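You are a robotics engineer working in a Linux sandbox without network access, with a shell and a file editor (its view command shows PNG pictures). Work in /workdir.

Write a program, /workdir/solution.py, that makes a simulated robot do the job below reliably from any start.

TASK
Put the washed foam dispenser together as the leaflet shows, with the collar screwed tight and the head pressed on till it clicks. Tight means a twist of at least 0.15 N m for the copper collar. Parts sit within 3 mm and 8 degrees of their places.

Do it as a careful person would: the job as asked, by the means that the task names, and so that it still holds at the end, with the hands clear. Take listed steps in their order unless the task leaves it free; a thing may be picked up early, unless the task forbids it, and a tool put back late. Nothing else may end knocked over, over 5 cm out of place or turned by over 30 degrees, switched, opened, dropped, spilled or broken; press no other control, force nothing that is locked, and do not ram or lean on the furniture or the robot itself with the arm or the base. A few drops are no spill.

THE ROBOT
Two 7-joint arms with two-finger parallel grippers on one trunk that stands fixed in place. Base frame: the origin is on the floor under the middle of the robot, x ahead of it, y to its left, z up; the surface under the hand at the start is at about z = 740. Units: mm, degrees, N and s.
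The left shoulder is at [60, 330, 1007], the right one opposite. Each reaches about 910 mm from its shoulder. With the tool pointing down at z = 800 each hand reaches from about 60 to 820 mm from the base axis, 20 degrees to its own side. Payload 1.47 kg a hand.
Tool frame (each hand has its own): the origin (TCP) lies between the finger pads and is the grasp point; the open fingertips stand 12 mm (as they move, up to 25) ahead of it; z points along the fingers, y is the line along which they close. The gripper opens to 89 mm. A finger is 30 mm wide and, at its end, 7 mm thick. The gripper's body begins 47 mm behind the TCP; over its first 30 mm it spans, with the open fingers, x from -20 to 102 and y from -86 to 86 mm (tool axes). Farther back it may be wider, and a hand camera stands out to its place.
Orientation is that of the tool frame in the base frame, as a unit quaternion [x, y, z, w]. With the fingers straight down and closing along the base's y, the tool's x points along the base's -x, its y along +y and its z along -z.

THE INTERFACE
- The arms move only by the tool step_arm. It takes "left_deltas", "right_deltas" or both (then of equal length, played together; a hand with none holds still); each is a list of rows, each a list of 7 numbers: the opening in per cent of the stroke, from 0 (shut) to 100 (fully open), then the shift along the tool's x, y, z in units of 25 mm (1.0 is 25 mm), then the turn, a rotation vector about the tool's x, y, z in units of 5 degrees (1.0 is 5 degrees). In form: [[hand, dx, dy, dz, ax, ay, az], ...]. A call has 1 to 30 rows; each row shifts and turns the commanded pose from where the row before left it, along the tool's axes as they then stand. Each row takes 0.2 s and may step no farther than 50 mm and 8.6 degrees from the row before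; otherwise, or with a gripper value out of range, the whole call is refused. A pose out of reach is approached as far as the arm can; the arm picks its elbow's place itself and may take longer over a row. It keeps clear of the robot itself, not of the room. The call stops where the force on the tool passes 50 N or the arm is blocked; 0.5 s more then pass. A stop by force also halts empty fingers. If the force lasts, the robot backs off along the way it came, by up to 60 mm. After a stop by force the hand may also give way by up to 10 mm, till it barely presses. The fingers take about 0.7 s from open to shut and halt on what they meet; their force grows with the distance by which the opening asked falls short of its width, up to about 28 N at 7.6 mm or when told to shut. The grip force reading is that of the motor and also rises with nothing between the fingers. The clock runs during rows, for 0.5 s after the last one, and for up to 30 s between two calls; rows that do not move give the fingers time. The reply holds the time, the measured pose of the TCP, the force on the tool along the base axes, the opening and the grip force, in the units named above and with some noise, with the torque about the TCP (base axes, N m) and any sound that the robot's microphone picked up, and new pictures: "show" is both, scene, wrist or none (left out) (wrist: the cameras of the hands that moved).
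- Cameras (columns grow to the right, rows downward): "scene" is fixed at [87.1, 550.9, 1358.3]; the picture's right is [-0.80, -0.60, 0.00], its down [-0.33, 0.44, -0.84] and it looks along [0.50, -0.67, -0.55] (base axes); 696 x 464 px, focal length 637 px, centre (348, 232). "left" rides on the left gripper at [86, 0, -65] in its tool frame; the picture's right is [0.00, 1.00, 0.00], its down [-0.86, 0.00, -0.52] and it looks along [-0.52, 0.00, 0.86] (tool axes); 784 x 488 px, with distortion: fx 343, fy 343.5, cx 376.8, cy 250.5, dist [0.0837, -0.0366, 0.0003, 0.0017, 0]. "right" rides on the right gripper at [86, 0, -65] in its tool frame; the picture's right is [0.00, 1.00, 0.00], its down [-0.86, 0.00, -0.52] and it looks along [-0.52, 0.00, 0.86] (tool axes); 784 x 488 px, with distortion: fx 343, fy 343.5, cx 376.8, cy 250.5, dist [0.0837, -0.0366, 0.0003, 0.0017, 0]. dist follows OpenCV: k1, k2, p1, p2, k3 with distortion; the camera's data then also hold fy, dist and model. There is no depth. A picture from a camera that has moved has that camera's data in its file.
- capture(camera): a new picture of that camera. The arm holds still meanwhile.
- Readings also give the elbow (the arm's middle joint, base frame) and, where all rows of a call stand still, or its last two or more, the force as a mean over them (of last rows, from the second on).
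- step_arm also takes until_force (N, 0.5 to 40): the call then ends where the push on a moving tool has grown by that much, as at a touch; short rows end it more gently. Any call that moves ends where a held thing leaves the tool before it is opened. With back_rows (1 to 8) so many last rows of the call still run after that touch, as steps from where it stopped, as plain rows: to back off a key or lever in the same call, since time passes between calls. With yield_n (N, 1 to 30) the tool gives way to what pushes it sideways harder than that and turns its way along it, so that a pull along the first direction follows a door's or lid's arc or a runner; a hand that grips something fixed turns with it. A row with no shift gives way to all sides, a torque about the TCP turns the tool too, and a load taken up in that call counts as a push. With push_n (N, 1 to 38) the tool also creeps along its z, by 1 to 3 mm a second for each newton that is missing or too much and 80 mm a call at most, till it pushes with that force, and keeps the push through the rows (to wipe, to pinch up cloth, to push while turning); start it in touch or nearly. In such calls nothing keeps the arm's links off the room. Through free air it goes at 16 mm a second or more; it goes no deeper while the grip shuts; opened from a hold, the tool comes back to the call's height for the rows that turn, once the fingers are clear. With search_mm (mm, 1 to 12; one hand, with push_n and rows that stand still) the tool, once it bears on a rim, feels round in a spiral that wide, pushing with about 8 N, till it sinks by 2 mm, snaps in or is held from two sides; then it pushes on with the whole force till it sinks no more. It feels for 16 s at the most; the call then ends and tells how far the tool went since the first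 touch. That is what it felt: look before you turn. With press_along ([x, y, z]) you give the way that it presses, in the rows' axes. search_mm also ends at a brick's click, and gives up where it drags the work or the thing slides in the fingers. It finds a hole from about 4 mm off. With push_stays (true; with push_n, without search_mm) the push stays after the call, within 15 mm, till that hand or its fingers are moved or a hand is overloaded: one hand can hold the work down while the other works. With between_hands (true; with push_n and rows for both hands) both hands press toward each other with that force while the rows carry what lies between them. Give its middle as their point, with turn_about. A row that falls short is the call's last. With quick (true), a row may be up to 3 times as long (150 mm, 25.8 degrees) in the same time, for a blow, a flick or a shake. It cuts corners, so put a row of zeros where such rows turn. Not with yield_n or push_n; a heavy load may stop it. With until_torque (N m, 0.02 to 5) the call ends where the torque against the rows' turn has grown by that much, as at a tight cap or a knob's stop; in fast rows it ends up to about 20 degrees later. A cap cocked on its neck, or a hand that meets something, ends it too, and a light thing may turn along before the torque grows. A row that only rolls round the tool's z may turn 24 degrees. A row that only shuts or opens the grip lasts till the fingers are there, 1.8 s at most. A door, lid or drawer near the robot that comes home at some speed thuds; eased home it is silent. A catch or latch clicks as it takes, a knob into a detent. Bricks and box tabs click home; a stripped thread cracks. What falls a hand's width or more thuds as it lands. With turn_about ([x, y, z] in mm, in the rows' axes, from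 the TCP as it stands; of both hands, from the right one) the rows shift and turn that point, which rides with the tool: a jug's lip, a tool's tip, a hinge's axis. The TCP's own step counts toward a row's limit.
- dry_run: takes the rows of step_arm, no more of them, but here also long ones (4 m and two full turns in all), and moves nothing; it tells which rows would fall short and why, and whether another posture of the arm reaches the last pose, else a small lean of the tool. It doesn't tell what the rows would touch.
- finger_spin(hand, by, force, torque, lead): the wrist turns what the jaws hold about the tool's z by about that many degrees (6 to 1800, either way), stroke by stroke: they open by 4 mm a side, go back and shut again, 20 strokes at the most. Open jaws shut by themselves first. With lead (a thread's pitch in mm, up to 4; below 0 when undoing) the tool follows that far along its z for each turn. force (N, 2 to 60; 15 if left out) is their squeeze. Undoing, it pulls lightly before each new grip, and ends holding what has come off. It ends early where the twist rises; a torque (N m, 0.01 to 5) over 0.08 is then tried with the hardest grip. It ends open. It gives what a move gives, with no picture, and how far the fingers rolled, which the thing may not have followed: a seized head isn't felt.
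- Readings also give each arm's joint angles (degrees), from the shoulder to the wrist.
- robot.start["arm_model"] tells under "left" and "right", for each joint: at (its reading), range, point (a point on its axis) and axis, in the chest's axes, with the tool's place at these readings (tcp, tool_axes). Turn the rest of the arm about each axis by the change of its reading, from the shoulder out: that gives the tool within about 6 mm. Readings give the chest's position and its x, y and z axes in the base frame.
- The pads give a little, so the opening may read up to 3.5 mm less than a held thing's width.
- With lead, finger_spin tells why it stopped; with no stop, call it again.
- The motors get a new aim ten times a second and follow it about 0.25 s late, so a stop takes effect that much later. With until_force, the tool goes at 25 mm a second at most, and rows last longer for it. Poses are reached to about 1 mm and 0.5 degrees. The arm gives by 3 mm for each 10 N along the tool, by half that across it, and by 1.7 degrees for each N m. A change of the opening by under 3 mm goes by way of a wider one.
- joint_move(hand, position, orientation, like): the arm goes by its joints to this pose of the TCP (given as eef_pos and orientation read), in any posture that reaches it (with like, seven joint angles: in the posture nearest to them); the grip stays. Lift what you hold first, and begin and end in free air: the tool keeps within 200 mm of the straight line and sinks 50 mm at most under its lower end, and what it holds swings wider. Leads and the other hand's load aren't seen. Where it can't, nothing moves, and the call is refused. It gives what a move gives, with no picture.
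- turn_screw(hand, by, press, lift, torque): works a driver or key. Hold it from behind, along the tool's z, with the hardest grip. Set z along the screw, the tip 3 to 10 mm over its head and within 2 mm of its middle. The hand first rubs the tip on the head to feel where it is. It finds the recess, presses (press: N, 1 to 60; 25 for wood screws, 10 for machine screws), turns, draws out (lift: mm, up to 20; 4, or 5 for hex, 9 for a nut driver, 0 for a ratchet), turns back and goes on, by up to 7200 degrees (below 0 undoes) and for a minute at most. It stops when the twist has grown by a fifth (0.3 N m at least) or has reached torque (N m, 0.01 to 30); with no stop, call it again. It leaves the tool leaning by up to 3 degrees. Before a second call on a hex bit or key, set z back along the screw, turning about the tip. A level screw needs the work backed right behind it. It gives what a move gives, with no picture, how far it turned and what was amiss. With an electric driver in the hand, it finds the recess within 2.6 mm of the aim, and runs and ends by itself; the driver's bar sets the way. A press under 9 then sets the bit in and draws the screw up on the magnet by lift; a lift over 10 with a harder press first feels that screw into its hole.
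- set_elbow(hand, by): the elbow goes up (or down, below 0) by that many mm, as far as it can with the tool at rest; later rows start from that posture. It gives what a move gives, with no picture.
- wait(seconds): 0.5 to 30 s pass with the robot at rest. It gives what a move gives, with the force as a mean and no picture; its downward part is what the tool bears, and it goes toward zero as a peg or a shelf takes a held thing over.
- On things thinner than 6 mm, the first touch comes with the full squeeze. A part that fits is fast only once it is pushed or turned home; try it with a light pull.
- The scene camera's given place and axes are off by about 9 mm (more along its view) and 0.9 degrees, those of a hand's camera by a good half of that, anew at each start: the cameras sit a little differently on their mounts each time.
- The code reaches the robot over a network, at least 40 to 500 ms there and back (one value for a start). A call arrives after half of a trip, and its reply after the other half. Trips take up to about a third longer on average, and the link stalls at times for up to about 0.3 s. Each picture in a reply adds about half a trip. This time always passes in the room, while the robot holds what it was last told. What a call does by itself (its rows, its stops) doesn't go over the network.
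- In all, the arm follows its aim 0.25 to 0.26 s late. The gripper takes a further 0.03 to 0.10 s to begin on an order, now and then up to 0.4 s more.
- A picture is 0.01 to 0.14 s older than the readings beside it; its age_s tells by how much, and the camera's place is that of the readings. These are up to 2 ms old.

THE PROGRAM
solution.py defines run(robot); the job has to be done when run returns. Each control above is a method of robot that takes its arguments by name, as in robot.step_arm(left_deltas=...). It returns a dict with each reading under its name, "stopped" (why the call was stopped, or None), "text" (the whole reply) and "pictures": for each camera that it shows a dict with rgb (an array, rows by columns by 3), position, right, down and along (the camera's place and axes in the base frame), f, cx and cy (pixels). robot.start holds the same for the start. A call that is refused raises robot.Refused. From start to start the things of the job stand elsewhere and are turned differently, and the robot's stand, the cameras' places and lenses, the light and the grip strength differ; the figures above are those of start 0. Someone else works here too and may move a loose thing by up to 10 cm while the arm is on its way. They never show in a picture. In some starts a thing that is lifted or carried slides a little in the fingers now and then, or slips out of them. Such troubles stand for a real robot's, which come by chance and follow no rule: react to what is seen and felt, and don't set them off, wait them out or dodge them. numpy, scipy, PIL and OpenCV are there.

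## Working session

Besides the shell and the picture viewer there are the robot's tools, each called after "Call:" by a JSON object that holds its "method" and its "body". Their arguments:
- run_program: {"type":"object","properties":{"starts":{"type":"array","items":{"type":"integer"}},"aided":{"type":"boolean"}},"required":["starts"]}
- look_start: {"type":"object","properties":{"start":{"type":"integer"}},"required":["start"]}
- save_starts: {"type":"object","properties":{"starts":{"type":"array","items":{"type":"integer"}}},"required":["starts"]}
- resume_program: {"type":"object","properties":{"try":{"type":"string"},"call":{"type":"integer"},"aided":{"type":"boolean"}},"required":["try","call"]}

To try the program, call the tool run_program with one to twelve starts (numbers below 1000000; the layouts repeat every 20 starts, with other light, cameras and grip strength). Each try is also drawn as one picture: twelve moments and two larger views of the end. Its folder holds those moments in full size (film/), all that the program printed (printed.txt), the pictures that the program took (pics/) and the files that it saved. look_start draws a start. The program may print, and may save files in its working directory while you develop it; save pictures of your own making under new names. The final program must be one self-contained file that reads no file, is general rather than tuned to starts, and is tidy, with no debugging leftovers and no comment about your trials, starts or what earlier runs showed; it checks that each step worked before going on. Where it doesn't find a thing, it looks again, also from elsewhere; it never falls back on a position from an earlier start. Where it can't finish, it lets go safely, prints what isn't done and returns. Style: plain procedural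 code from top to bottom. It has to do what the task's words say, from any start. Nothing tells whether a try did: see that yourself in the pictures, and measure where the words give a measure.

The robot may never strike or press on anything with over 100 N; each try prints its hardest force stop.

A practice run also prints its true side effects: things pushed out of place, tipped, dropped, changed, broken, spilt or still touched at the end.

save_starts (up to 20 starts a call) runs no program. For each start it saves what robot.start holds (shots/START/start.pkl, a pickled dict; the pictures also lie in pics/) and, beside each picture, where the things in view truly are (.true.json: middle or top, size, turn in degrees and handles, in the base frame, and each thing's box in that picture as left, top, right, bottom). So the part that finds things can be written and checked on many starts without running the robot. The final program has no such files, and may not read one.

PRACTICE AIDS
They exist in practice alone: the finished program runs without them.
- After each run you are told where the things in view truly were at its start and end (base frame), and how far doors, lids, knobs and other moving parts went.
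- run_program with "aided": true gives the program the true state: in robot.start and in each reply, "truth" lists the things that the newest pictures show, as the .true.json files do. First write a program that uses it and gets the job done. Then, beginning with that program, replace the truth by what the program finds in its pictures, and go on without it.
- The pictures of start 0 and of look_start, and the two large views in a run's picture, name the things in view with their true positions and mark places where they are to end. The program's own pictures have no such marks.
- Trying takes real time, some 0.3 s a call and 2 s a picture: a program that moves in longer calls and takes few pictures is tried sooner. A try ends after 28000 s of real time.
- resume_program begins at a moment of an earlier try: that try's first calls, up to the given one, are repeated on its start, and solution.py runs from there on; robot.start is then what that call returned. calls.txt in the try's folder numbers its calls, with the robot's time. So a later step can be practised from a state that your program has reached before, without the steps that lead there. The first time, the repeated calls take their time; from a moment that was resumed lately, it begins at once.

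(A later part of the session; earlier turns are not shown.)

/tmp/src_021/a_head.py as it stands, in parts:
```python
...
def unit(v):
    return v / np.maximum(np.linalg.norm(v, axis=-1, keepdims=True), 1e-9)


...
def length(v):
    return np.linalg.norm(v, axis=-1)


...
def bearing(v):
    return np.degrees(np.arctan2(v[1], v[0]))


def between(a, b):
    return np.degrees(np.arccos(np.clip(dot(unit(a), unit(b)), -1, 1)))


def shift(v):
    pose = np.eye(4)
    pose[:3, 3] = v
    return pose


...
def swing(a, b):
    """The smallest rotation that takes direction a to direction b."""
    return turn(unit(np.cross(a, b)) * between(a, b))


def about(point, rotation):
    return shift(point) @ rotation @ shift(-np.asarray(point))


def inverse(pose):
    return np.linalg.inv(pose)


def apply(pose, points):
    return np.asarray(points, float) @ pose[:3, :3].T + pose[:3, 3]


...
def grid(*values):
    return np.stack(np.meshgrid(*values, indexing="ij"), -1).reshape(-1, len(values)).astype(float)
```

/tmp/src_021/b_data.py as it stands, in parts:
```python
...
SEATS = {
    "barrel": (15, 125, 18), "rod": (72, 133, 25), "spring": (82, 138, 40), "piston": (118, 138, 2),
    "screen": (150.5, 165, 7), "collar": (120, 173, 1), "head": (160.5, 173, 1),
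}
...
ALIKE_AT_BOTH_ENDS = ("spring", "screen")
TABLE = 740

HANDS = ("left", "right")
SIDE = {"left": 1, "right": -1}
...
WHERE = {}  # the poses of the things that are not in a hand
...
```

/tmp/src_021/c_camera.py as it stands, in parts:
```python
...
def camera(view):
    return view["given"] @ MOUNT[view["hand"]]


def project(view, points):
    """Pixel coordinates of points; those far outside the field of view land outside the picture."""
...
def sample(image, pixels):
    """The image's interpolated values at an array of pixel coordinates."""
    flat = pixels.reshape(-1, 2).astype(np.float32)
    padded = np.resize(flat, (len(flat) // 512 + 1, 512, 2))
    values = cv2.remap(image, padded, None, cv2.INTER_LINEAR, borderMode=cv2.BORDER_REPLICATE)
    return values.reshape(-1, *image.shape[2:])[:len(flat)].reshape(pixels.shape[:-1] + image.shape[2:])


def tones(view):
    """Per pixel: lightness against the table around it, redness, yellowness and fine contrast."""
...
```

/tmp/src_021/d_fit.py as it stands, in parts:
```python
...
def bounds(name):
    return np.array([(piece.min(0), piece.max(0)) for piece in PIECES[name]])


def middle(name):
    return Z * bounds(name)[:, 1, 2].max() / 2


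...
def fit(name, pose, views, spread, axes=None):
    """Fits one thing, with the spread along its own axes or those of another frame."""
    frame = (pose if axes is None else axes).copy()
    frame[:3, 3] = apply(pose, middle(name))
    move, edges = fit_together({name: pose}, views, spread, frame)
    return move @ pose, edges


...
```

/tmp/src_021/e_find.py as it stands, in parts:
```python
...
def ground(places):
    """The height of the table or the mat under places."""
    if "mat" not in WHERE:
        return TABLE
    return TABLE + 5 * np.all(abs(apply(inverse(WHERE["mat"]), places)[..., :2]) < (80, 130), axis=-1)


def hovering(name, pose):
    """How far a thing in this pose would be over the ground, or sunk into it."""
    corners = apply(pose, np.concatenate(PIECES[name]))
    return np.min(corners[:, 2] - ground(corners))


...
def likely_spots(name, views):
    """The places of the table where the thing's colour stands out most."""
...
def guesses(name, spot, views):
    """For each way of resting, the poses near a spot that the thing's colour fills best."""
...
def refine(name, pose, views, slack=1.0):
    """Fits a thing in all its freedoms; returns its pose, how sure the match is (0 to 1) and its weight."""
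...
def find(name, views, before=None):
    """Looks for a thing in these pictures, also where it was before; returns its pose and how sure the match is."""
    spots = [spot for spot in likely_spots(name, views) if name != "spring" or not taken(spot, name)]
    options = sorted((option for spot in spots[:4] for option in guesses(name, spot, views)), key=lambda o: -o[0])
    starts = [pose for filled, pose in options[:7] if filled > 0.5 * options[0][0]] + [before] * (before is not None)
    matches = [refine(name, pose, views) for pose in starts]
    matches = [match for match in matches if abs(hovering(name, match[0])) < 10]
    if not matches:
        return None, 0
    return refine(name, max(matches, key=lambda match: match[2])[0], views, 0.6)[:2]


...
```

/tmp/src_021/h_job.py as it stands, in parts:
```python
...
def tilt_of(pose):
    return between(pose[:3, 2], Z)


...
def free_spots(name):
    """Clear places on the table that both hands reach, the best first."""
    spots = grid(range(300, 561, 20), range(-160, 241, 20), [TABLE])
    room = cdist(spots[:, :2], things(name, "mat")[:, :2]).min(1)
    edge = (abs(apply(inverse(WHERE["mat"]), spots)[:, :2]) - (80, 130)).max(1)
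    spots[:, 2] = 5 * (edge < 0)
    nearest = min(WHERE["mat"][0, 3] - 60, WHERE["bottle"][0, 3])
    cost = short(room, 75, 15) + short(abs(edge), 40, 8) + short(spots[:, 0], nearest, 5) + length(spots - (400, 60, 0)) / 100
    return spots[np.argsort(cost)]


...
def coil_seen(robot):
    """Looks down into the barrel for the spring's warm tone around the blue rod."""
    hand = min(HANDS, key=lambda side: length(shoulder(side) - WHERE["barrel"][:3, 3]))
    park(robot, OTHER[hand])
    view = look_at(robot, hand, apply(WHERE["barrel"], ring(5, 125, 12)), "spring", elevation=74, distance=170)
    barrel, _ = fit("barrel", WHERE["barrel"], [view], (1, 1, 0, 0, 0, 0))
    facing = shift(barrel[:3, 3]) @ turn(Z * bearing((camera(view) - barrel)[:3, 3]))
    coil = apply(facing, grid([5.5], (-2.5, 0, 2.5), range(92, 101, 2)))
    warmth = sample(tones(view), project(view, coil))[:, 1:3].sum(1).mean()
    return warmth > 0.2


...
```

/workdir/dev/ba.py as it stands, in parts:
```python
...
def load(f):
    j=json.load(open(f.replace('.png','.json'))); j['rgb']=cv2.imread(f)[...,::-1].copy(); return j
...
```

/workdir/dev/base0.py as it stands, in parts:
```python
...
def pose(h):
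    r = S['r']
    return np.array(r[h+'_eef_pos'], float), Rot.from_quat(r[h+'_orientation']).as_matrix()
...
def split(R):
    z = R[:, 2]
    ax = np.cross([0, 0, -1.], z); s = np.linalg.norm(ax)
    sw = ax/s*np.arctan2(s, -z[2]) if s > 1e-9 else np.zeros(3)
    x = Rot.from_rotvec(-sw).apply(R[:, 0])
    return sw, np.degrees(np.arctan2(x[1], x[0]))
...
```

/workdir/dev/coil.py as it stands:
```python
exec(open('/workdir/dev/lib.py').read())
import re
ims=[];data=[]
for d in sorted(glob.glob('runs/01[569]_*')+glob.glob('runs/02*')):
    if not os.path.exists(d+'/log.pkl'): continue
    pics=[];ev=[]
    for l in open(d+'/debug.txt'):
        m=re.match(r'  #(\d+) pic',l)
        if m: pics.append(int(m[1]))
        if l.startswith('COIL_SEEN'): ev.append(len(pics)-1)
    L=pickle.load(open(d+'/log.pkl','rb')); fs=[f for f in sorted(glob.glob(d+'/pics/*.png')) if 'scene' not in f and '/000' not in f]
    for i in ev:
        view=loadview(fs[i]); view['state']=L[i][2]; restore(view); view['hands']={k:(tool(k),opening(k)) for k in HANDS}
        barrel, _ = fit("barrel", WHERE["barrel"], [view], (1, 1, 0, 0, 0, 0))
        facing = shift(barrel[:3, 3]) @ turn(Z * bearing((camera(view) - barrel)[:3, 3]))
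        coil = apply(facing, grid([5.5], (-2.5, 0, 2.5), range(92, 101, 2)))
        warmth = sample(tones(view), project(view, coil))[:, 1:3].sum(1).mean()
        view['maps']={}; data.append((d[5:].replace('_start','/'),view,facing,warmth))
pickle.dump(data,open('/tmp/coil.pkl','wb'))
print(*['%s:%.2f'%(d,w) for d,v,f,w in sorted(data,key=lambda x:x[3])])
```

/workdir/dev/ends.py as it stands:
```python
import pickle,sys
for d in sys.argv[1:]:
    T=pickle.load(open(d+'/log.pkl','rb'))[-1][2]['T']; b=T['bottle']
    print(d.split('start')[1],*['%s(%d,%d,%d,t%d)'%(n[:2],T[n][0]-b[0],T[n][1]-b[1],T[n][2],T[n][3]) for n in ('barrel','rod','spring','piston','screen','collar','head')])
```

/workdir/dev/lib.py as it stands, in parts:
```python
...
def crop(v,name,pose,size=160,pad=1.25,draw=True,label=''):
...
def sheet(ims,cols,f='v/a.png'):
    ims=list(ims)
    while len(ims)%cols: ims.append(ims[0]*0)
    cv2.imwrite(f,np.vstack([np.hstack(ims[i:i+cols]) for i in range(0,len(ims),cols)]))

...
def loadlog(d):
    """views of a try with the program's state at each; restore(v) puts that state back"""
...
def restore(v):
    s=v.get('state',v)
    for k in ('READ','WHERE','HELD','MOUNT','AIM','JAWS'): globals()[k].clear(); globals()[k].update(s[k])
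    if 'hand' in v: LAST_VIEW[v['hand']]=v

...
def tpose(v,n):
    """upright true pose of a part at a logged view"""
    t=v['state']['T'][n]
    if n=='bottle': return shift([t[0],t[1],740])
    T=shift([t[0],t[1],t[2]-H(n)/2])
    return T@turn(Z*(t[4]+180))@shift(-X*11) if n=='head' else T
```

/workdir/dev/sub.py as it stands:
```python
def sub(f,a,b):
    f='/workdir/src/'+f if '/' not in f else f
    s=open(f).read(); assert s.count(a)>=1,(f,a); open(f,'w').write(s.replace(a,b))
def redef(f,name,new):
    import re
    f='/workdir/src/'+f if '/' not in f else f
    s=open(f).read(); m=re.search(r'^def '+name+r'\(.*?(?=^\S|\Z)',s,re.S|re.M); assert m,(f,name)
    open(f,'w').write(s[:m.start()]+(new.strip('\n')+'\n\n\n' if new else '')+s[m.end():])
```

```bash
cd /workdir && export OMP_NUM_THREADS=1 OPENBLAS_NUM_THREADS=1 && python3 - <<'E'
exec(open('/workdir/dev/sub.py').read())
redef('h_job.py','settled','''
def standing_axes(name, foot):
    """The ways that a standing part's axis can point: up, or away from the mat where it rests on its edge."""
    local, radius = apply(inverse(WHERE["mat"]), foot)[:2], bounds(name)[0, 1, 0]
    away = WHERE["mat"][:3, :2] @ (local - np.clip(local, -MAT_HALF, MAT_HALF))
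    axes = [] if 2 < length(away) < radius - 2 else [Z]
    if 0 < length(away) < radius + 2:
        axes.append(Z + unit(away) * MAT_THICK / (radius + length(away)))
    return axes


def settled(name, pose):
    """The pose as the ground under it would have it, where that differs by no more than a fit's noise."""
    centre, axis = apply(pose, middle(name)), pose[:3, 2]
    upward = min(standing_axes(name, pose[:3, 3]) if name in SEATS else [Z], key=lambda way: between(way, axis))
    if between(upward, axis) < 9:
        return about(centre, swing(axis, upward)) @ pose
    if name in ALIKE_AT_BOTH_ENDS and abs(tilt_of(pose) - 90) < 8 and abs(hovering(name, pose)) < 3:
        flat = about(centre, swing(axis, axis * (1, 1, 0))) @ pose
        return shift(-Z * hovering(name, flat)) @ flat
    return pose
''')
sub('b_data.py','TABLE = 740\n','TABLE = 740\nMAT_HALF, MAT_THICK = np.array([80, 130]), 5\n')
sub('e_find.py','TABLE + 5 * np.all(abs(apply(inverse(WHERE["mat"]), places)[..., :2]) < (80, 130), axis=-1)','TABLE + MAT_THICK * np.all(abs(apply(inverse(WHERE["mat"]), places)[..., :2]) < MAT_HALF, axis=-1)')
sub('h_job.py','[:, :2]) - (80, 130)).max(1)\n    spots[:, 2] = 5 * (edge < 0)','[:, :2]) - MAT_HALF).max(1)\n    spots[:, 2] = MAT_THICK * (edge < 0)')
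sub('h_job.py','warmth > 0.2','warmth > 0.12')
E
cat > /tmp/t.py <<'E'
exec(open('/workdir/dev/lib.py').read())
import re
for d in sorted(glob.glob('runs/01[569]_*')+glob.glob('runs/02*')):
    if not os.path.exists(d+'/log.pkl'): continue
    L=pickle.load(open(d+'/log.pkl','rb')); s=[s for c,h,s in L if 'stands' in s['WHERE']][0]; restore(s); o=[]; seen=set()
    for l in open(d+'/debug.txt'):
        m=re.match(r'FIND \((\w+) None\) -> \(<\[(.*?)\] z\[(.*?)\]',l)
        if m and m[1] in SEATS and m[1] not in seen and m[1] in s['T']:
            n=m[1]; seen.add(n); p=shift(np.array(m[2].split(),float))@swing(Z,np.array(m[3].split(),float)); t=s['T'][n][3]; q=tilt_of(settled(n,p))
            if t<30 and (abs(q-t)>1.5 or t>2 or tilt_of(p)>4.5): o.append('%s true%d raw%.0f now%.0f'%(n[:3],t,tilt_of(p),q))
    if o: print(d[5:],*o,sep=' | ',end=' ;  ')
E
python3 /tmp/t.py
```

```text
015_start40 | col true7 raw7 now7 ;  015_start45 | col true7 raw5 now7 ;  015_start46 | pis true14 raw14 now13 ;  015_start47 | col true9 raw7 now9 ;  015_start49 | col true8 raw5 now8 ;  016_start53 | col true8 raw7 now9 ;  019_start60 | col true7 raw6 now7 ;  019_start63 | col true12 raw11 now12 ;  019_start65 | col true7 raw6 now7 | hea true0 raw176 now176 ;  019_start66 | pis true14 raw14 now13 ;  019_start67 | col true9 raw9 now9 ;  019_start69 | col true8 raw7 now8 ;  020_start73 | col true8 raw8 now9 ;  020_start89 | col true8 raw7 now8 ;  021_start109 | col true8 raw7 now8 ;  021_start129 | col true8 raw3 now8 ;  021_start149 | col true8 raw5 now8 ;  021_start80 | col true7 raw8 now7 ;  021_start81 | col true0 raw6 now0 ;  021_start83 | col true12 raw12 now12 ;  021_start85 | col true7 raw6 now7 ;  
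```

```bash
cd /workdir && export OMP_NUM_THREADS=1 OPENBLAS_NUM_THREADS=1 && python3 dev/story.py runs/019_start65; grep -E "^(FIND|SLID|PLAN) \(head" runs/019_start65/debug.txt | cut -c1-200; cat > /tmp/t.py <<'E'
exec(open('/workdir/dev/lib.py').read())
V,L=loadlog('runs/019_start65'); s=[s for c,h,s in L if 'stands' in s['WHERE']][0]; restore(s); vs=V[:10]; name='head'; p=WHERE.pop('head')
spots=likely_spots(name,vs); print(spots)
for sp in spots[:2]:
  for f,q in guesses(name,sp,vs):
    m=refine(name,q,vs); print('%.2f'%f,round(tilt_of(q)),q[:3,3],round(bearing(q[:3,0])),'->',m[0][:3,3],round(tilt_of(m[0])),round(bearing(m[0][:3,0])),'%.2f %.0f'%m[1:])
t=tpose({'state':s},'head'); m=refine(name,t,vs); print(t[:3,3],bearing(t[:3,0]),m[1:])
sheet([crop(v,name,p,150,1.5,True,str(v['call'])) for v in vs],10)
E
python3 /tmp/t.py
```

```text
65 |ba =0.16 |ro =0.47 |sp =0 |pi =-0.9 |sc =0.04 |co =-0.2 11t t! T! T! =-8.8 |he =1.83 snap DONE
FIND (head None) -> (<[ 557.2 -505.1  778.8] z[ -4.4   0.4 -57.1]> 0.22) 
FIND (head None) -> (<[336.3 193.2 739. ] z[-0.8  1.  57.3]> 0.69) 
PLAN (head None) -> {cost:0.42 hand:left grasp:<[ 8.4 -0.9 43.2] z[-19.5   2.  -53.8]> width:30.50 gape:48.50} 
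SLID (head) -> (<[334.8 193.9 738.7] z[-0.   0.  57.3]> 0.46) 
SLID (head) -> (<[485.5 262.1 899.5] z[ 0.   0.  57.3]> 0.52) 
[array([335, 194,   0]), array([ 479, -493,    0]), array([ 599, -493,    0]), array([ 548, -496,    0])]
0.74 0 [338. 191. 740.] -10 -> [336.62 193.89 738.92] 1 -14 0.61 320
0.57 79 [334.   215.69 755.7 ] -3 -> [334.93 215.23 760.72] 83 -3 0.28 47
0.56 79 [321.27 178.22 755.7 ] -37 -> [322.01 175.51 756.28] 74 -31 0.26 61
0.58 180 [335. 194. 779.] -20 -> [334.3  193.19 782.96] 173 -17 0.33 78
0.66 0 [ 488.   -499.    741.67] 0 -> [ 488.52 -503.73  745.11] 2 2 0.10 -10
0.64 79 [ 488.   -485.31  750.7 ] -3 -> [ 488.26 -484.81  750.34] 82 -4 0.08 -20
0.70 79 [ 472.32 -507.71  750.7 ] -67 -> [ 474.05 -505.01  749.2 ] 76 -70 0.12 -9
0.70 180 [ 488. -502.  774.] -40 -> [ 487.51 -499.55  771.74] 178 -43 0.10 -14
[336.33 193.66 740.  ] -14.000000000000009 (np.float64(0.6041363860926988), np.float64(315.406585129025))
```

View /workdir/v/a.png

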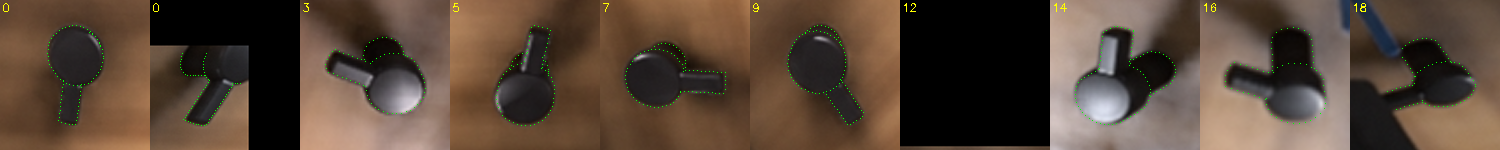

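```bash
cd /workdir && export OMP_NUM_THREADS=1 OPENBLAS_NUM_THREADS=1 && python3 - <<'E'
exec(open('/workdir/dev/sub.py').read())
sub('e_find.py','''    options = sorted((option for spot in spots[:4] for option in guesses(name, spot, views)), key=lambda o: -o[0])
''','''    options = [(filled * 0.9 ** rank, pose) for rank, spot in enumerate(spots[:4]) for filled, pose in guesses(name, spot, views)]
    options.sort(key=lambda option: -option[0])
''')
E
cp dev/debug.py /tmp/debug_plain.py; cat >> dev/debug.py <<'E'
_bring = bring
def bring(robot, name, done):
    _bring(robot, name, done)
    if name == 'rod': print('NEGATIVE'); coil_seen(robot)
E
dev/build.sh && cp -r src /tmp/src_022
```

```text
1711 solution.py
```

Call:
{"method": "run_program", "body": {"starts": [86,87,88,90,91,92,93,94,95,96], "aided": true}}

```text
start 86: the program ran to its end; ended at 725 s after 314 calls; force stops 0; side effects: none; picture: runs/022_start86/film.png
truly, at the start (base frame, mm): stoneware dispenser middle [414.0, 168.0, 802.0], turned -83.0 degrees; pump barrel middle [493.0, -43.0, 764.0], turned 97.0 degrees; valve rod middle [405.0, 21.0, 778.0], turned -83.0 degrees; pump spring middle [537.0, 161.0, 758.0], turned 63.0 degrees; pump piston middle [533.0, 46.0, 766.0], turned 96.0 degrees; foam screen middle [612.0, -173.0, 751.0], turned 47.0 degrees; copper collar middle [484.0, -165.0, 761.0], turned -95.0 degrees; foamer head middle [375.0, 91.0, 757.0], turned -177.0 degrees; small silicone mat middle [452.0, -79.0, 753.0], turned -83.0 degrees; foam dispenser leaflet middle [749.0, 166.0, 873.0], turned -103.0 degrees
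truly, at the end (base frame, mm): stoneware dispenser middle [415.0, 168.0, 802.0], turned -84.0 degrees; pump piston middle [415.0, 168.0, 881.0], turned -11.0 degrees; copper collar middle [415.0, 168.0, 867.0], turned -130.0 degrees; foamer head middle [418.0, 157.0, 911.0], turned 105.0 degrees
  #311 t725 swing_between<park l [ 239.5  519.9 1059.5] F [-0.5 -0.4  0.1] T -0.01 0.02 w 88.7
END 725.0 cpu 110 MB 332

start 87: the program ran to its end; ended at 603 s after 293 calls; force stops 0; side effects: none; picture: runs/022_start87/film.png
truly, at the start (base frame, mm): stoneware dispenser middle [518.0, 192.0, 802.0], turned -44.0 degrees; pump barrel middle [548.0, 8.0, 764.0], turned 91.0 degrees; valve rod middle [467.0, 81.0, 778.0], turned -89.0 degrees; pump spring middle [464.0, 267.0, 758.0], turned 163.0 degrees; pump piston middle [624.0, 136.0, 763.0], turned -165.0 degrees; foam screen middle [610.0, -86.0, 751.0], turned 9.0 degrees; copper collar middle [519.0, -166.0, 760.0], turned 159.0 degrees; foamer head middle [389.0, 208.0, 757.0], turned 57.0 degrees; small silicone mat middle [503.0, -24.0, 753.0], turned -89.0 degrees
truly, at the end (base frame, mm): stoneware dispenser middle [519.0, 193.0, 802.0], turned -45.0 degrees; pump piston middle [519.0, 193.0, 881.0], turned 75.0 degrees; copper collar middle [519.0, 193.0, 867.0], turned 48.0 degrees; foamer head middle [528.0, 187.0, 911.0], turned 151.0 degrees
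  #293 t603 swing_between<park l [ 240.3  519.7 1059.9] F [ 0.1  0.3 -0.2] T -0.02 0.03 w 88.5
END 602.8 cpu 107 MB 332

start 88: the program ran to its end; ended at 648 s after 309 calls; force stops 0; side effects: none; picture: runs/022_start88/film.png
truly, at the start (base frame, mm): stoneware dispenser middle [509.0, 194.0, 802.0], turned 115.0 degrees; pump barrel middle [532.0, -97.0, 764.0], turned 88.0 degrees; valve rod middle [455.0, -19.0, 778.0], turned -92.0 degrees; pump spring middle [625.0, -67.0, 758.0], turned -118.0 degrees; pump piston middle [515.0, 64.0, 763.0], turned -98.0 degrees; foam screen middle [484.0, 115.0, 751.0], turned -44.0 degrees; copper collar middle [614.0, -160.0, 756.0], turned -98.0 degrees; foamer head middle [503.0, -329.0, 757.0], turned -171.0 degrees; small silicone mat middle [486.0, -126.0, 753.0], turned -92.0 degrees
truly, at the end (base frame, mm): stoneware dispenser middle [508.0, 194.0, 802.0], turned 114.0 degrees; pump piston middle [508.0, 194.0, 881.0], turned 153.0 degrees; copper collar middle [508.0, 194.0, 867.0], turned 62.0 degrees; foamer head middle [497.0, 191.0, 911.0], turned 17.0 degrees
  #309 t648 swing_between<park l [ 240.   519.6 1059.6] F [ 0.6 -0.1 -0.4] T -0.04 -0.01 w 88.6
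END 648.0 cpu 115 MB 332

start 90: the program ran to its end; ended at 663 s after 291 calls; force stops 0; side effects: none; picture: runs/022_start90/film.png
truly, at the start (base frame, mm): stoneware dispenser middle [555.0, 315.0, 802.0], turned 30.0 degrees; pump barrel middle [535.0, 61.0, 764.0], turned 91.0 degrees; valve rod middle [455.0, 135.0, 778.0], turned -90.0 degrees; pump spring middle [417.0, 117.0, 763.0], turned 16.0 degrees; pump piston middle [636.0, -88.0, 763.0], turned -108.0 degrees; foam screen middle [493.0, -12.0, 756.0], turned -158.0 degrees; copper collar middle [356.0, 51.0, 756.0], turned -46.0 degrees; foamer head middle [497.0, 200.0, 757.0], turned 66.0 degrees; small silicone mat middle [490.0, 30.0, 753.0], turned -90.0 degrees; foam dispenser leaflet middle [742.0, 165.0, 873.0], turned -84.0 degrees
truly, at the end (base frame, mm): stoneware dispenser middle [554.0, 315.0, 802.0], turned 29.0 degrees; pump piston middle [554.0, 315.0, 881.0], turned 53.0 degrees; copper collar middle [554.0, 315.0, 867.0], turned -21.0 degrees; foamer head middle [559.0, 305.0, 912.0], turned 119.0 degrees
  #291 t663 swing_between<park l [ 239.8  519.7 1059.8] F [0.  0.5 0.3] T -0.02 -0.02 w 88.8
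END 662.7 cpu 104 MB 331

start 91: the program ran to its end; ended at 715 s after 339 calls; force stops 0; side effects: none; picture: runs/022_start91/film.png
truly, at the start (base frame, mm): stoneware dispenser middle [561.0, 162.0, 802.0], turned 129.0 degrees; pump barrel middle [535.0, -39.0, 764.0], turned 91.0 degrees; valve rod middle [455.0, 35.0, 778.0], turned -90.0 degrees; pump spring middle [374.0, -187.0, 758.0], turned 145.0 degrees; pump piston middle [454.0, -267.0, 763.0], turned -178.0 degrees; foam screen middle [488.0, 208.0, 751.0], turned 97.0 degrees; copper collar middle [573.0, -279.0, 756.0], turned -147.0 degrees; foamer head middle [345.0, -97.0, 757.0], turned -91.0 degrees; small silicone mat middle [490.0, -70.0, 753.0], turned -90.0 degrees; foam dispenser leaflet middle [736.0, 52.0, 873.0], turned -89.0 degrees
truly, at the end (base frame, mm): stoneware dispenser middle [560.0, 162.0, 802.0], turned 128.0 degrees; pump piston middle [560.0, 161.0, 881.0], turned 78.0 degrees; copper collar middle [560.0, 162.0, 867.0], turned -50.0 degrees; foamer head middle [556.0, 151.0, 912.0], turned 70.0 degrees
  #337 t715 swing_between<park l [ 239.9  520.2 1059.7] F [0.1 0.5 0. ] T -0.02 -0.01 w 88.7
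END 715.1 cpu 132 MB 333

start 92: the program ran to its end; ended at 600 s after 291 calls; force stops 0; side effects: none; picture: runs/022_start92/film.png
truly, at the start (base frame, mm): stoneware dispenser middle [382.0, 274.0, 802.0], turned -122.0 degrees; pump barrel middle [435.0, 11.0, 764.0], turned 91.0 degrees; valve rod middle [355.0, 85.0, 778.0], turned -90.0 degrees; pump spring middle [501.0, -30.0, 758.0], turned 10.0 degrees; pump piston middle [505.0, 53.0, 763.0], turned -9.0 degrees; foam screen middle [507.0, 147.0, 751.0], turned 47.0 degrees; copper collar middle [266.0, -170.0, 756.0], turned 26.0 degrees; foamer head middle [531.0, -106.0, 757.0], turned 48.0 degrees; small silicone mat middle [390.0, -20.0, 753.0], turned -90.0 degrees; foam dispenser leaflet middle [653.0, 176.0, 873.0], turned -87.0 degrees
truly, at the end (base frame, mm): stoneware dispenser middle [382.0, 273.0, 802.0], turned -123.0 degrees; pump piston middle [382.0, 273.0, 881.0], turned 136.0 degrees; copper collar middle [382.0, 273.0, 867.0], turned -163.0 degrees; foamer head middle [375.0, 264.0, 911.0], turned 54.0 degrees
  #291 t600 swing_between<park l [ 240.2  520.2 1060.3] F [-0.1  0.4  0.3] T 0.0 0.0 w 88.4
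END 600.2 cpu 107 MB 333

start 93: the program ran to its end; ended at 638 s after 295 calls; force stops 0; side effects: none; picture: runs/022_start93/film.png
truly, at the start (base frame, mm): stoneware dispenser middle [504.0, 173.0, 802.0], turned 8.0 degrees; pump barrel middle [435.0, -39.0, 764.0], turned 90.0 degrees; valve rod middle [355.0, 35.0, 778.0], turned -90.0 degrees; pump spring middle [444.0, -254.0, 758.0], turned -150.0 degrees; pump piston middle [271.0, -175.0, 763.0], turned 45.0 degrees; foam screen middle [477.0, -16.0, 751.0], turned -172.0 degrees; copper collar middle [459.0, 71.0, 759.0], turned -174.0 degrees; foamer head middle [482.0, -193.0, 757.0], turned -19.0 degrees; small silicone mat middle [390.0, -70.0, 753.0], turned -90.0 degrees; foam dispenser leaflet middle [659.0, 88.0, 873.0], turned -90.0 degrees
truly, at the end (base frame, mm): stoneware dispenser middle [504.0, 173.0, 802.0], turned 7.0 degrees; pump piston middle [503.0, 174.0, 881.0], turned 133.0 degrees; copper collar middle [504.0, 173.0, 867.0], turned -132.0 degrees; foamer head middle [501.0, 185.0, 911.0], turned -78.0 degrees
  #295 t638 swing_between<park l [ 239.8  519.9 1059.4] F [-0.2  0.4 -0.3] T -0.04 0.02 w 88.7
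END 637.6 cpu 118 MB 334

start 94: the program ran to its end; ended at 601 s after 291 calls; force stops 0; side effects: none; picture: runs/022_start94/film.png
truly, at the start (base frame, mm): stoneware dispenser middle [469.0, 249.0, 802.0], turned -103.0 degrees; pump barrel middle [585.0, -39.0, 764.0], turned 91.0 degrees; valve rod middle [505.0, 35.0, 778.0], turned -90.0 degrees; pump spring middle [540.0, -68.0, 763.0], turned -127.0 degrees; pump piston middle [454.0, 167.0, 763.0], turned 28.0 degrees; foam screen middle [594.0, 51.0, 756.0], turned -165.0 degrees; copper collar middle [416.0, -59.0, 756.0], turned -117.0 degrees; foamer head middle [454.0, 94.0, 757.0], turned 127.0 degrees; small silicone mat middle [540.0, -70.0, 753.0], turned -90.0 degrees
truly, at the end (base frame, mm): stoneware dispenser middle [469.0, 251.0, 802.0], turned -104.0 degrees; pump piston middle [469.0, 250.0, 881.0], turned 72.0 degrees; copper collar middle [469.0, 251.0, 867.0], turned 88.0 degrees; foamer head middle [474.0, 240.0, 912.0], turned 120.0 degrees
  #290 t601 swing_between<park l [ 240.   519.4 1060. ] F [ 0.   0.6 -0.2] T 0.0 -0.01 w 88.6
END 601.4 cpu 103 MB 332

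start 95: the program ran to its end; ended at 638 s after 294 calls; force stops 0; side effects: none; picture: runs/022_start95/film.png
truly, at the start (base frame, mm): stoneware dispenser middle [380.0, 300.0, 802.0], turned 22.0 degrees; pump barrel middle [535.0, 61.0, 764.0], turned 90.0 degrees; valve rod middle [455.0, 135.0, 778.0], turned -90.0 degrees; pump spring middle [483.0, 100.0, 763.0], turned -131.0 degrees; pump piston middle [534.0, 291.0, 763.0], turned 19.0 degrees; foam screen middle [396.0, 1.0, 745.0], turned 90.0 degrees; copper collar middle [343.0, -53.0, 756.0], turned 72.0 degrees; foamer head middle [629.0, -87.0, 757.0], turned 78.0 degrees; small silicone mat middle [490.0, 30.0, 753.0], turned -90.0 degrees; foam dispenser leaflet middle [742.0, 192.0, 873.0], turned -88.0 degrees
truly, at the end (base frame, mm): stoneware dispenser middle [379.0, 301.0, 802.0], turned 21.0 degrees; pump piston middle [379.0, 301.0, 881.0], turned -14.0 degrees; copper collar middle [379.0, 301.0, 867.0], turned -98.0 degrees; foamer head middle [374.0, 291.0, 912.0], turned 61.0 degrees
  #294 t638 swing_between<park l [ 240.   520.1 1060.2] F [ 0.2  0.1 -0.5] T 0.0 0.03 w 88.6
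END 638.3 cpu 102 MB 330

start 96: the program ran to its end; ended at 1001 s after 463 calls; force stops 0; side effects: none; picture: runs/022_start96/film.png
truly, at the start (base frame, mm): stoneware dispenser middle [408.0, 133.0, 802.0], turned -71.0 degrees; pump barrel middle [535.0, -39.0, 764.0], turned 91.0 degrees; valve rod middle [455.0, 35.0, 778.0], turned -90.0 degrees; pump spring middle [583.0, 29.0, 758.0], turned -36.0 degrees; pump piston middle [353.0, -126.0, 763.0], turned 148.0 degrees; foam screen middle [561.0, 191.0, 751.0], turned 116.0 degrees; copper collar middle [390.0, -276.0, 756.0], turned -116.0 degrees; foamer head middle [607.0, -30.0, 757.0], turned 30.0 degrees; small silicone mat middle [490.0, -70.0, 753.0], turned -90.0 degrees
truly, at the end (base frame, mm): stoneware dispenser middle [409.0, 132.0, 802.0], turned -73.0 degrees; copper collar middle [409.0, 132.0, 867.0], turned -122.0 degrees; foamer head middle [418.0, 127.0, 912.0], turned 152.0 degrees
  #463 t1001 swing_between<swing_between r [ 240.  -520.  1060.2] F [-0.5  0.1  0.1] T 0.04 0.0 w 88.9
END 1001.2 cpu 154 MB 332
```

```bash
cd /workdir && export OMP_NUM_THREADS=1 OPENBLAS_NUM_THREADS=1; cp /tmp/debug_plain.py dev/debug.py; python3 dev/story.py runs/022_*; python3 dev/ends.py runs/022_*; python3 dev/coil.py | cut -c1-420; cat > /tmp/t.py <<'E'
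exec(open('/workdir/dev/lib.py').read())
data=[x for x in pickle.load(open('/tmp/coil.pkl','rb')) if x[0][:3]=='022']; ims=[]
for d,view,facing,w in data:
    restore(view); g=grid(np.linspace(-17,17,150),np.linspace(-17,17,150),[118])
    im=sample(view['rgb'][...,::-1].copy(),project(view,apply(facing,g))).reshape(150,150,3).copy(); im=np.uint8(255*(im/255)**0.7)
    eye=apply(inverse(facing),camera(view)[:3,3])
    for p in grid([5.5], (-2.5, 2.5), (92,100)):
        q=p+(eye-p)*(118-p[2])/(eye[2]-p[2]); im[int((q[0]+17)/34*150),int((q[1]+17)/34*150)]=(0,255,0)
    cv2.putText(im,'%s %.2f e%d'%(d,w,90-between(eye-Z*110,Z)),(2,11),0,.4,(0,0,255),1); ims.append(im)
sheet(ims,10)
E
python3 /tmp/t.py
```

```text
86 |ba =-0.7 |ro =0.39 REF REF REF nocoi#74 |sp =0 |pi =-1.2 |sc =-0.4 |co =0.39 11t t! T! T! =-9.0 |he =1.60 snap DONE
87 |ba =-0.3 |ro =-0.0 |sp =0 |pi =0.19 |sc =-0.6 |co =-0.5 11t t! T! T! =-9.2 |he =0.13 snap DONE
88 |ba =0.70 |ro =-0.9 |sp =0 |pi =-2.3 |sc =-1.0 |co =-0.5 11t t! T! T! =-9.5 |he-MISS#254 |he =2.13 snap DONE
90 |ba =-0.0 |ro =1.25 |sp =0 |pi =-0.3 |sc =0.03 |co =0.57 11t t! T! T! =-8.5 |he =1.71 snap DONE
91 |ba =0.37 |ro =0.40 nocoi#75 |sp =0 |pi =-0.2 |sc REF REF =0.65 |co SLIP#158 thud |co =1.54 11t t! T! T! =-8.9 |he-MISS#286 |he =1.26 snap DONE
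92 |ba =0.53 |ro =0.35 |sp =0 |pi =-1.2 |sc =-0.0 |co =0.14 11t t! T! T! =-9.1 |he =0.54 snap DONE
93 |ba =0.03 |ro =0.44 |sp =0 |pi =-1.0 |sc =-2.4 |co =0.19 11t t! T! T! =-8.4 |he =0.18 snap DONE
94 |ba REF =0.87 |ro =1.61 |sp =0 |pi =-0.3 |sc =0.32 |co =0.72 11t t! T! T! =-8.2 |he =0.14 snap DONE
95 |ba s =0.43 |ro =0.50 nocoi#77 |sp =0 |pi =-1.3 |sc =0.59 |co =-0.0 11t t! T! T! =-8.9 |he =1.48 snap DONE
96 |ba nofol#30 nofol#47 nofol#64 down#80 |ba =0.38 |ro =0.27 |sp =0 |pi =-0.9 |sc =0.07 |co =0.00 11t t! T! T! =-8.8 |he =2.09 snap DONE
86 ba(0,0,814,t0) ro(0,0,845,t1) sp(0,0,840,t1) pi(0,0,881,t1) sc(0,0,902,t4) co(0,0,867,t0) he(3,-11,911,t0)
87 ba(0,0,814,t0) ro(0,0,845,t0) sp(0,0,840,t0) pi(0,0,881,t0) sc(0,-1,902,t4) co(0,0,867,t0) he(9,-6,911,t0)
88 ba(-1,0,814,t0) ro(0,0,845,t0) sp(0,0,840,t0) pi(0,0,881,t0) sc(-1,0,902,t4) co(0,0,867,t0) he(-11,-3,911,t1)
90 ba(1,0,814,t0) ro(1,0,845,t0) sp(1,0,840,t0) pi(0,0,881,t0) sc(0,0,902,t3) co(0,0,867,t0) he(5,-10,912,t1)
91 ba(0,-1,814,t0) ro(0,-1,845,t0) sp(0,0,840,t0) pi(0,-1,881,t0) sc(0,-1,902,t3) co(0,0,867,t0) he(-4,-11,912,t1)
92 ba(0,0,814,t0) ro(0,0,845,t0) sp(0,0,840,t0) pi(0,0,881,t0) sc(-1,0,902,t3) co(0,0,867,t0) he(-7,-9,911,t0)
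93 ba(-1,0,814,t0) ro(-1,0,845,t1) sp(-1,0,840,t1) pi(-1,1,881,t1) sc(-1,1,902,t4) co(0,0,867,t0) he(-3,12,911,t1)
94 ba(0,0,814,t0) ro(0,0,845,t1) sp(0,-1,840,t1) pi(0,-1,881,t1) sc(0,-1,902,t3) co(0,0,867,t0) he(5,-11,912,t0)
95 ba(1,0,814,t0) ro(1,0,845,t0) sp(0,0,840,t0) pi(0,0,881,t0) sc(0,0,902,t3) co(0,0,867,t0) he(-5,-10,912,t0)
96 ba(0,1,814,t0) ro(0,1,845,t0) sp(0,1,840,t0) pi(0,0,881,t0) sc(0,0,902,t3) co(0,0,867,t0) he(9,-5,912,t1)
022/91:0.02 022/86:0.04 022/95:0.09 022/94:0.12 022/90:0.12 022/96:0.14 022/86:0.17 021/80:0.18 021/80:0.19 022/88:0.20 022/95:0.21 022/87:0.23 015/42:0.23 020/74:0.23 022/92:0.23 022/93:0.23 015/46:0.24 021/83:0.24 022/91:0.24 019/67:0.24 020/76:0.24 019/62:0.25 016/54:0.25 022/94:0.26 015/41:0.26 019/60:0.26 015/40:0.26 021/85:0.26 016/55:0.27 015/48:0.27 022/96:0.27 019/66:0.28 019/61:0.28 015/45:0.28 022/87:0.29 
```

View /workdir/v/a.png

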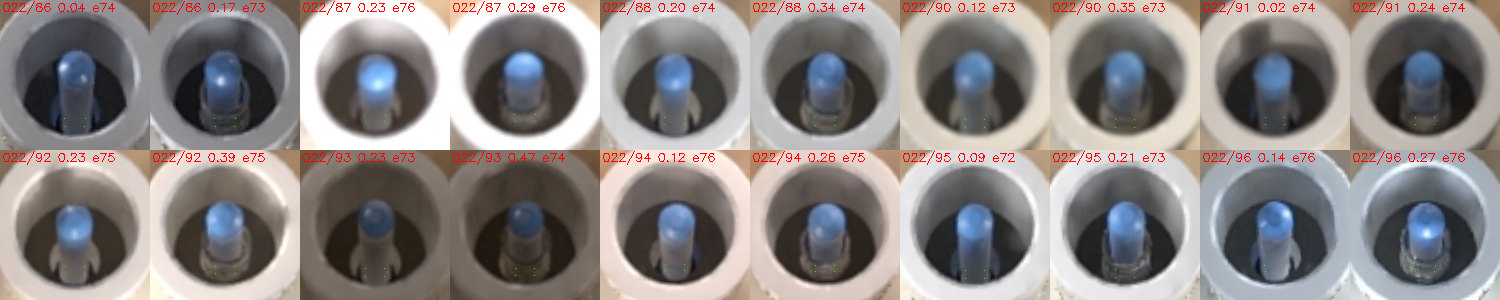

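```bash
cd /workdir && export OMP_NUM_THREADS=1 OPENBLAS_NUM_THREADS=1; cat > /tmp/t.py <<'E'
exec(open('/workdir/dev/lib.py').read())
data=pickle.load(open('/tmp/coil.pkl','rb')); P=[];lab=[];seen=set()
zs=np.arange(76,125,2.);ys=np.arange(-9,9.1,1)
for d,view,facing,w in data:
    restore(view); neg=d[:3]=='022' and d not in seen; seen.add(d)
    rod,_=fit('rod',WHERE['rod'],[view],(1,1,0,0,0,0))
    P.append(sample(tones(view),project(view,apply(facing,grid([5],ys,zs)))).reshape(len(ys),len(zs),4)); lab.append(not neg); view['maps']={}
P=np.array(P);lab=np.array(lab); pickle.dump((P,lab,ys,zs),open('/tmp/coilP.pkl','wb'))
def reg(c,y0,y1,z0,z1): return c[:,(abs(ys)>=y0)&(abs(ys)<=y1)][:,:,(zs>=z0)&(zs<=z1)].mean((1,2))
Lt=P[...,0];W=P[...,1]+P[...,2]
def rep(n,f): print('%-28s neg %.3f..%.3f pos %s  d=%.1f'%(n,f[~lab].min(),f[~lab].max(),np.round(np.sort(f[lab])[[0,1,2,30,-3,-2,-1]],3),(f[lab].mean()-f[~lab].mean())/(f[lab].std()+f[~lab].std())))
np.set_printoptions(precision=2)
print(zs)
for nm,c in (('L',Lt),('W',W)):
  for y0,y1 in ((0,2),(4,5),(8,9)):
    a=c[:,(abs(ys)>=y0)&(abs(ys)<=y1)].mean(1)-reg(c,0,2,106,110)[:,None]; print(nm,y0,'pos',a[lab].mean(0)[4:]);print(nm,y0,'neg',a[~lab].mean(0)[4:])
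rep('W coil',reg(W,0,2,92,100))
rep('W coil-rod',reg(W,0,2,92,100)-reg(W,0,2,106,110))
rep('W coil-floor',reg(W,0,2,92,100)-reg(W,8,9,104,124))
rep('L coil-rod',reg(Lt,0,2,92,100)-reg(Lt,0,2,106,110))
E
python3 /tmp/t.py
```

```text
[ 76.  78.  80.  82.  84.  86.  88.  90.  92.  94.  96.  98. 100. 102. 104. 106. 108. 110. 112. 114. 116. 118. 120. 122. 124.]
L 0 pos [ 0.05  0.05  0.04  0.02  0.02  0.04  0.06  0.05 -0.02 -0.08 -0.09 -0.04  0.01  0.03  0.03  0.05  0.07  0.11  0.17  0.23  0.3 ]
L 0 neg [ 0.14  0.09  0.07  0.06  0.05  0.04  0.04  0.04  0.03  0.02  0.01  0.   -0.   -0.    0.    0.02  0.06  0.11  0.16  0.24  0.35]
L 4 pos [-0.17 -0.2  -0.17 -0.1  -0.04  0.    0.04  0.07  0.09  0.11  0.1   0.08  0.05  0.02 -0.03 -0.08 -0.13 -0.17 -0.19 -0.2  -0.2 ]
L 4 neg [-0.35 -0.5  -0.59 -0.61 -0.57 -0.48 -0.38 -0.29 -0.21 -0.13 -0.07 -0.03 -0.01 -0.01 -0.04 -0.1  -0.17 -0.27 -0.37 -0.45 -0.51]
L 8 pos [ 0.67  0.45  0.19 -0.08 -0.33 -0.53 -0.66 -0.73 -0.76 -0.77 -0.77 -0.77 -0.77 -0.77 -0.77 -0.77 -0.78 -0.78 -0.78 -0.79 -0.79]
L 8 neg [ 0.55  0.36  0.14 -0.08 -0.3  -0.49 -0.64 -0.73 -0.77 -0.79 -0.79 -0.79 -0.79 -0.79 -0.79 -0.79 -0.78 -0.77 -0.77 -0.77 -0.76]
W 0 pos [ 0.25  0.27  0.27  0.28  0.28  0.27  0.25  0.22  0.17  0.11  0.05  0.02 -0.   -0.01 -0.03 -0.06 -0.09 -0.12 -0.16 -0.22 -0.31]
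W 0 neg [ 0.08  0.07  0.07  0.07  0.07  0.07  0.08  0.08  0.07  0.07  0.05  0.03  0.   -0.03 -0.08 -0.13 -0.18 -0.22 -0.27 -0.34 -0.41]
W 4 pos [0.24 0.25 0.26 0.26 0.26 0.27 0.27 0.27 0.27 0.26 0.24 0.22 0.2  0.18 0.15 0.12 0.09 0.06 0.05 0.04 0.04]
W 4 neg [0.15 0.13 0.11 0.08 0.06 0.06 0.05 0.05 0.05 0.05 0.05 0.05 0.06 0.06 0.07 0.07 0.08 0.09 0.09 0.09 0.08]
W 8 pos [0.16 0.17 0.19 0.2  0.22 0.24 0.26 0.26 0.27 0.27 0.27 0.27 0.26 0.26 0.26 0.26 0.26 0.26 0.26 0.26 0.26]
W 8 neg [0.16 0.17 0.19 0.21 0.22 0.24 0.25 0.25 0.26 0.26 0.25 0.25 0.25 0.25 0.25 0.24 0.24 0.24 0.24 0.25 0.25]
W coil                       neg 0.020..0.231 pos [0.14 0.15 0.16 0.28 0.44 0.45 0.46]  d=1.1
W coil-rod                   neg 0.001..0.264 pos [0.11 0.12 0.14 0.22 0.4  0.4  0.51]  d=1.0
W coil-floor                 neg -0.233..-0.083 pos [-0.17 -0.15 -0.13 -0.01  0.09  0.14  0.15]  d=1.4
L coil-rod                   neg -0.072..0.160 pos [-0.16 -0.14 -0.12  0.03  0.22  0.24  0.25]  d=-0.1
```

```bash
cd /workdir && cat > /tmp/t.py <<'E'
import pickle,numpy as np
P,lab,ys,zs=pickle.load(open('/tmp/coilP.pkl','rb'))
def reg(c,y0,y1,z0,z1): return c[:,(abs(ys)>=y0)&(abs(ys)<=y1)][:,:,(zs>=z0)&(zs<=z1)].mean((1,2))
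Lt=P[...,0];W=P[...,1]+P[...,2]
def rep(n,f): print('%-22s neg %s pos %s  d=%.1f'%(n,np.round(np.sort(f[~lab])[[0,4,-3,-2,-1]],2),np.round(np.sort(f[lab])[[0,1,2,3,30,-1]],2),(f[lab].mean()-f[~lab].mean())/(f[lab].std()+f[~lab].std())))
for z0,z1 in ((88,96),(90,98),(92,100),(92,104)):
    print(z0,z1)
    a=reg(W,4,5,z0,z1)-reg(W,8,9,104,124); b=reg(Lt,4,5,z0,z1)-reg(Lt,0,2,z0,z1); c=reg(W,4,5,z0,z1)-reg(W,0,2,106,110)
    rep('W side',reg(W,4,5,z0,z1));rep('W side-floor',a); rep('W side-rod',c); rep('L side-mid',b); rep('a+b/3',a+b/3); rep('a+c',a+c); rep('a+c+b/2',a+c+b/2)
E
python3 /tmp/t.py
```

```text
88 96
W side                 neg [-0.14  0.09  0.26  0.29  0.35] pos [0.19 0.2  0.2  0.2  0.31 0.47]  d=0.8
W side-floor           neg [-0.31 -0.17 -0.11 -0.09 -0.08] pos [-0.09 -0.09 -0.08 -0.08  0.    0.14]  d=1.6
W side-rod             neg [-0.17  0.06  0.13  0.17  0.41] pos [0.13 0.15 0.16 0.17 0.25 0.52]  d=0.8
L side-mid             neg [-0.97 -0.56 -0.48 -0.33 -0.27] pos [-0.66 -0.5  -0.49 -0.3  -0.07  0.18]  d=1.4
a+b/3                  neg [-0.55 -0.36 -0.28 -0.25 -0.18] pos [-0.31 -0.19 -0.19 -0.17 -0.03  0.15]  d=1.7
a+c                    neg [-0.49 -0.09  0.05  0.06  0.33] pos [0.1  0.12 0.16 0.17 0.26 0.55]  d=1.3
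a+c+b/2                neg [-0.85 -0.35 -0.21 -0.09  0.08] pos [-0.09  0.08  0.08  0.09  0.21  0.57]  d=1.5
90 98
W side                 neg [-0.17  0.07  0.27  0.29  0.33] pos [0.19 0.2  0.2  0.2  0.3  0.48]  d=0.8
W side-floor           neg [-0.34 -0.21 -0.1  -0.1  -0.09] pos [-0.1  -0.09 -0.09 -0.07  0.    0.17]  d=1.5
W side-rod             neg [-0.21  0.06  0.13  0.19  0.39] pos [0.12 0.15 0.16 0.17 0.26 0.53]  d=0.9
L side-mid             neg [-0.91 -0.46 -0.37 -0.35 -0.22] pos [-0.57 -0.43 -0.42 -0.25 -0.03  0.21]  d=1.3
a+b/3                  neg [-0.57 -0.33 -0.25 -0.25 -0.16] pos [-0.29 -0.17 -0.17 -0.16 -0.01  0.16]  d=1.7
a+c                    neg [-0.55 -0.13  0.04  0.09  0.29] pos [0.08 0.11 0.16 0.18 0.26 0.56]  d=1.3
a+c+b/2                neg [-0.88 -0.3  -0.14 -0.07  0.07] pos [-0.06  0.1   0.11  0.12  0.25  0.61]  d=1.5
92 100
W side                 neg [-0.2   0.06  0.28  0.3   0.32] pos [0.19 0.19 0.2  0.2  0.31 0.48]  d=0.8
W side-floor           neg [-0.37 -0.22 -0.12 -0.08 -0.08] pos [-0.11 -0.1  -0.1  -0.06  0.    0.19]  d=1.4
W side-rod             neg [-0.23  0.06  0.14  0.21  0.38] pos [0.11 0.15 0.16 0.17 0.25 0.53]  d=0.9
L side-mid             neg [-0.84 -0.39 -0.28 -0.24 -0.13] pos [-0.42 -0.35 -0.34 -0.18  0.01  0.26]  d=1.2
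a+b/3                  neg [-0.57 -0.33 -0.22 -0.19 -0.13] pos [-0.25 -0.15 -0.14 -0.13  0.01  0.18]  d=1.5
a+c                    neg [-0.6  -0.18  0.05  0.13  0.26] pos [0.07 0.11 0.14 0.17 0.26 0.57]  d=1.2
a+c+b/2                neg [-0.9  -0.32 -0.04 -0.01  0.06] pos [-0.01  0.13  0.13  0.14  0.25  0.62]  d=1.4
92 104
W side                 neg [-0.21  0.05  0.29  0.3   0.3 ] pos [0.18 0.19 0.2  0.2  0.31 0.48]  d=0.8
W side-floor           neg [-0.38 -0.23 -0.13 -0.08 -0.06] pos [-0.14 -0.12 -0.1  -0.07 -0.    0.21]  d=1.3
W side-rod             neg [-0.25  0.04  0.14  0.23  0.37] pos [0.12 0.15 0.16 0.16 0.25 0.53]  d=0.9
L side-mid             neg [-0.76 -0.34 -0.18 -0.11 -0.05] pos [-0.33 -0.25 -0.24 -0.12  0.07  0.32]  d=1.2
a+b/3                  neg [-0.55 -0.33 -0.17 -0.13 -0.1 ] pos [-0.24 -0.13 -0.12 -0.1   0.02  0.21]  d=1.4
a+c                    neg [-0.63 -0.21  0.06  0.17  0.23] pos [0.08 0.1  0.13 0.15 0.24 0.57]  d=1.2
a+c+b/2                neg [-0.89 -0.32  0.04  0.06  0.07] pos [-0.01  0.12  0.14  0.18  0.28  0.61]  d=1.3
```

```bash
cd /workdir && export OMP_NUM_THREADS=1 OPENBLAS_NUM_THREADS=1; cat > /tmp/t.py <<'E'
exec(open('/workdir/dev/lib.py').read())
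data=pickle.load(open('/tmp/coil.pkl','rb')); P=[];lab=[];seen=set();ims=[]
zs=np.arange(76,125,2.);ys=np.arange(-9,9.1,.5)
for d,view,facing,w in data:
    restore(view); neg=d[:3]=='022' and d not in seen; seen.add(d)
    g=grid(np.arange(-7,7.1,.5),np.arange(-7,7.1,.5),[119]); t=sample(tones(view),project(view,apply(facing,g)))[:,1:3].sum(1); b=t<(t.min()+t.max())/2
    off=g[b].mean(0)*(0,1,0); f=facing@shift(off)
    P.append(sample(tones(view),project(view,apply(f,grid([5],ys,zs)))).reshape(len(ys),len(zs),4)); lab.append(not neg); view['maps']={}
    a=P[-1][...,0].T[::-1]; a=np.uint8(np.clip(140+200*(a-a[8:16,14:23].mean()),0,255)); ims.append((not neg,cv2.cvtColor(cv2.resize(a,(110,82),interpolation=cv2.INTER_CUBIC),8)))
P=np.array(P);lab=np.array(lab); pickle.dump((P,lab,ys,zs),open('/tmp/coilP.pkl','wb'))
sheet([i for l,i in sorted(ims,key=lambda x:x[0])],10)
def reg(c,y0,y1,z0,z1): return c[:,(abs(ys)>=y0)&(abs(ys)<=y1)][:,:,(zs>=z0)&(zs<=z1)].mean((1,2))
Lt=P[...,0];W=P[...,1]+P[...,2]
def rep(n,f): print('%-22s neg %s pos %s  d=%.1f'%(n,np.round(np.sort(f[~lab])[[0,4,-3,-2,-1]],2),np.round(np.sort(f[lab])[[0,1,2,3,30,-1]],2),(f[lab].mean()-f[~lab].mean())/(f[lab].std()+f[~lab].std())))
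c=Lt[:,abs(ys)<=2].mean(1); dip=(c[:,:-4]+c[:,4:])/2-c[:,2:-2]; zz=zs[2:-2]
rep('dip',dip[:,(zz>=94)&(zz<=110)].max(1)); rep('ptp',np.ptp(dip[:,(zz>=94)&(zz<=110)],axis=1))
for z0,z1 in ((88,96),(92,100)):
    a=reg(W,4,5,z0,z1)-reg(W,8,9,104,124); b=reg(Lt,4,5,z0,z1)-reg(Lt,0,2,z0,z1); rep('a',a); rep('b',b); rep('ab',a+b/3)
E
python3 /tmp/t.py
```

```text
dip                    neg [0.   0.02 0.03 0.03 0.06] pos [0.02 0.03 0.03 0.05 0.12 0.29]  d=1.5
ptp                    neg [0.01 0.02 0.03 0.04 0.07] pos [0.03 0.07 0.09 0.1  0.23 0.57]  d=1.8
a                      neg [-0.31 -0.18 -0.12 -0.08 -0.05] pos [-0.09 -0.09 -0.08 -0.07  0.01  0.12]  d=1.5
b                      neg [-1.04 -0.61 -0.59 -0.32 -0.31] pos [-0.66 -0.51 -0.5  -0.34 -0.08  0.19]  d=1.4
ab                     neg [-0.59 -0.38 -0.29 -0.25 -0.18] pos [-0.31 -0.2  -0.19 -0.16 -0.03  0.14]  d=1.7
a                      neg [-0.36 -0.23 -0.08 -0.08 -0.07] pos [-0.12 -0.1  -0.09 -0.06  0.01  0.16]  d=1.4
b                      neg [-0.91 -0.47 -0.32 -0.28 -0.15] pos [-0.41 -0.35 -0.33 -0.24  0.    0.24]  d=1.3
ab                     neg [-0.58 -0.35 -0.24 -0.2  -0.12] pos [-0.25 -0.15 -0.13 -0.12  0.01  0.15]  d=1.6
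```

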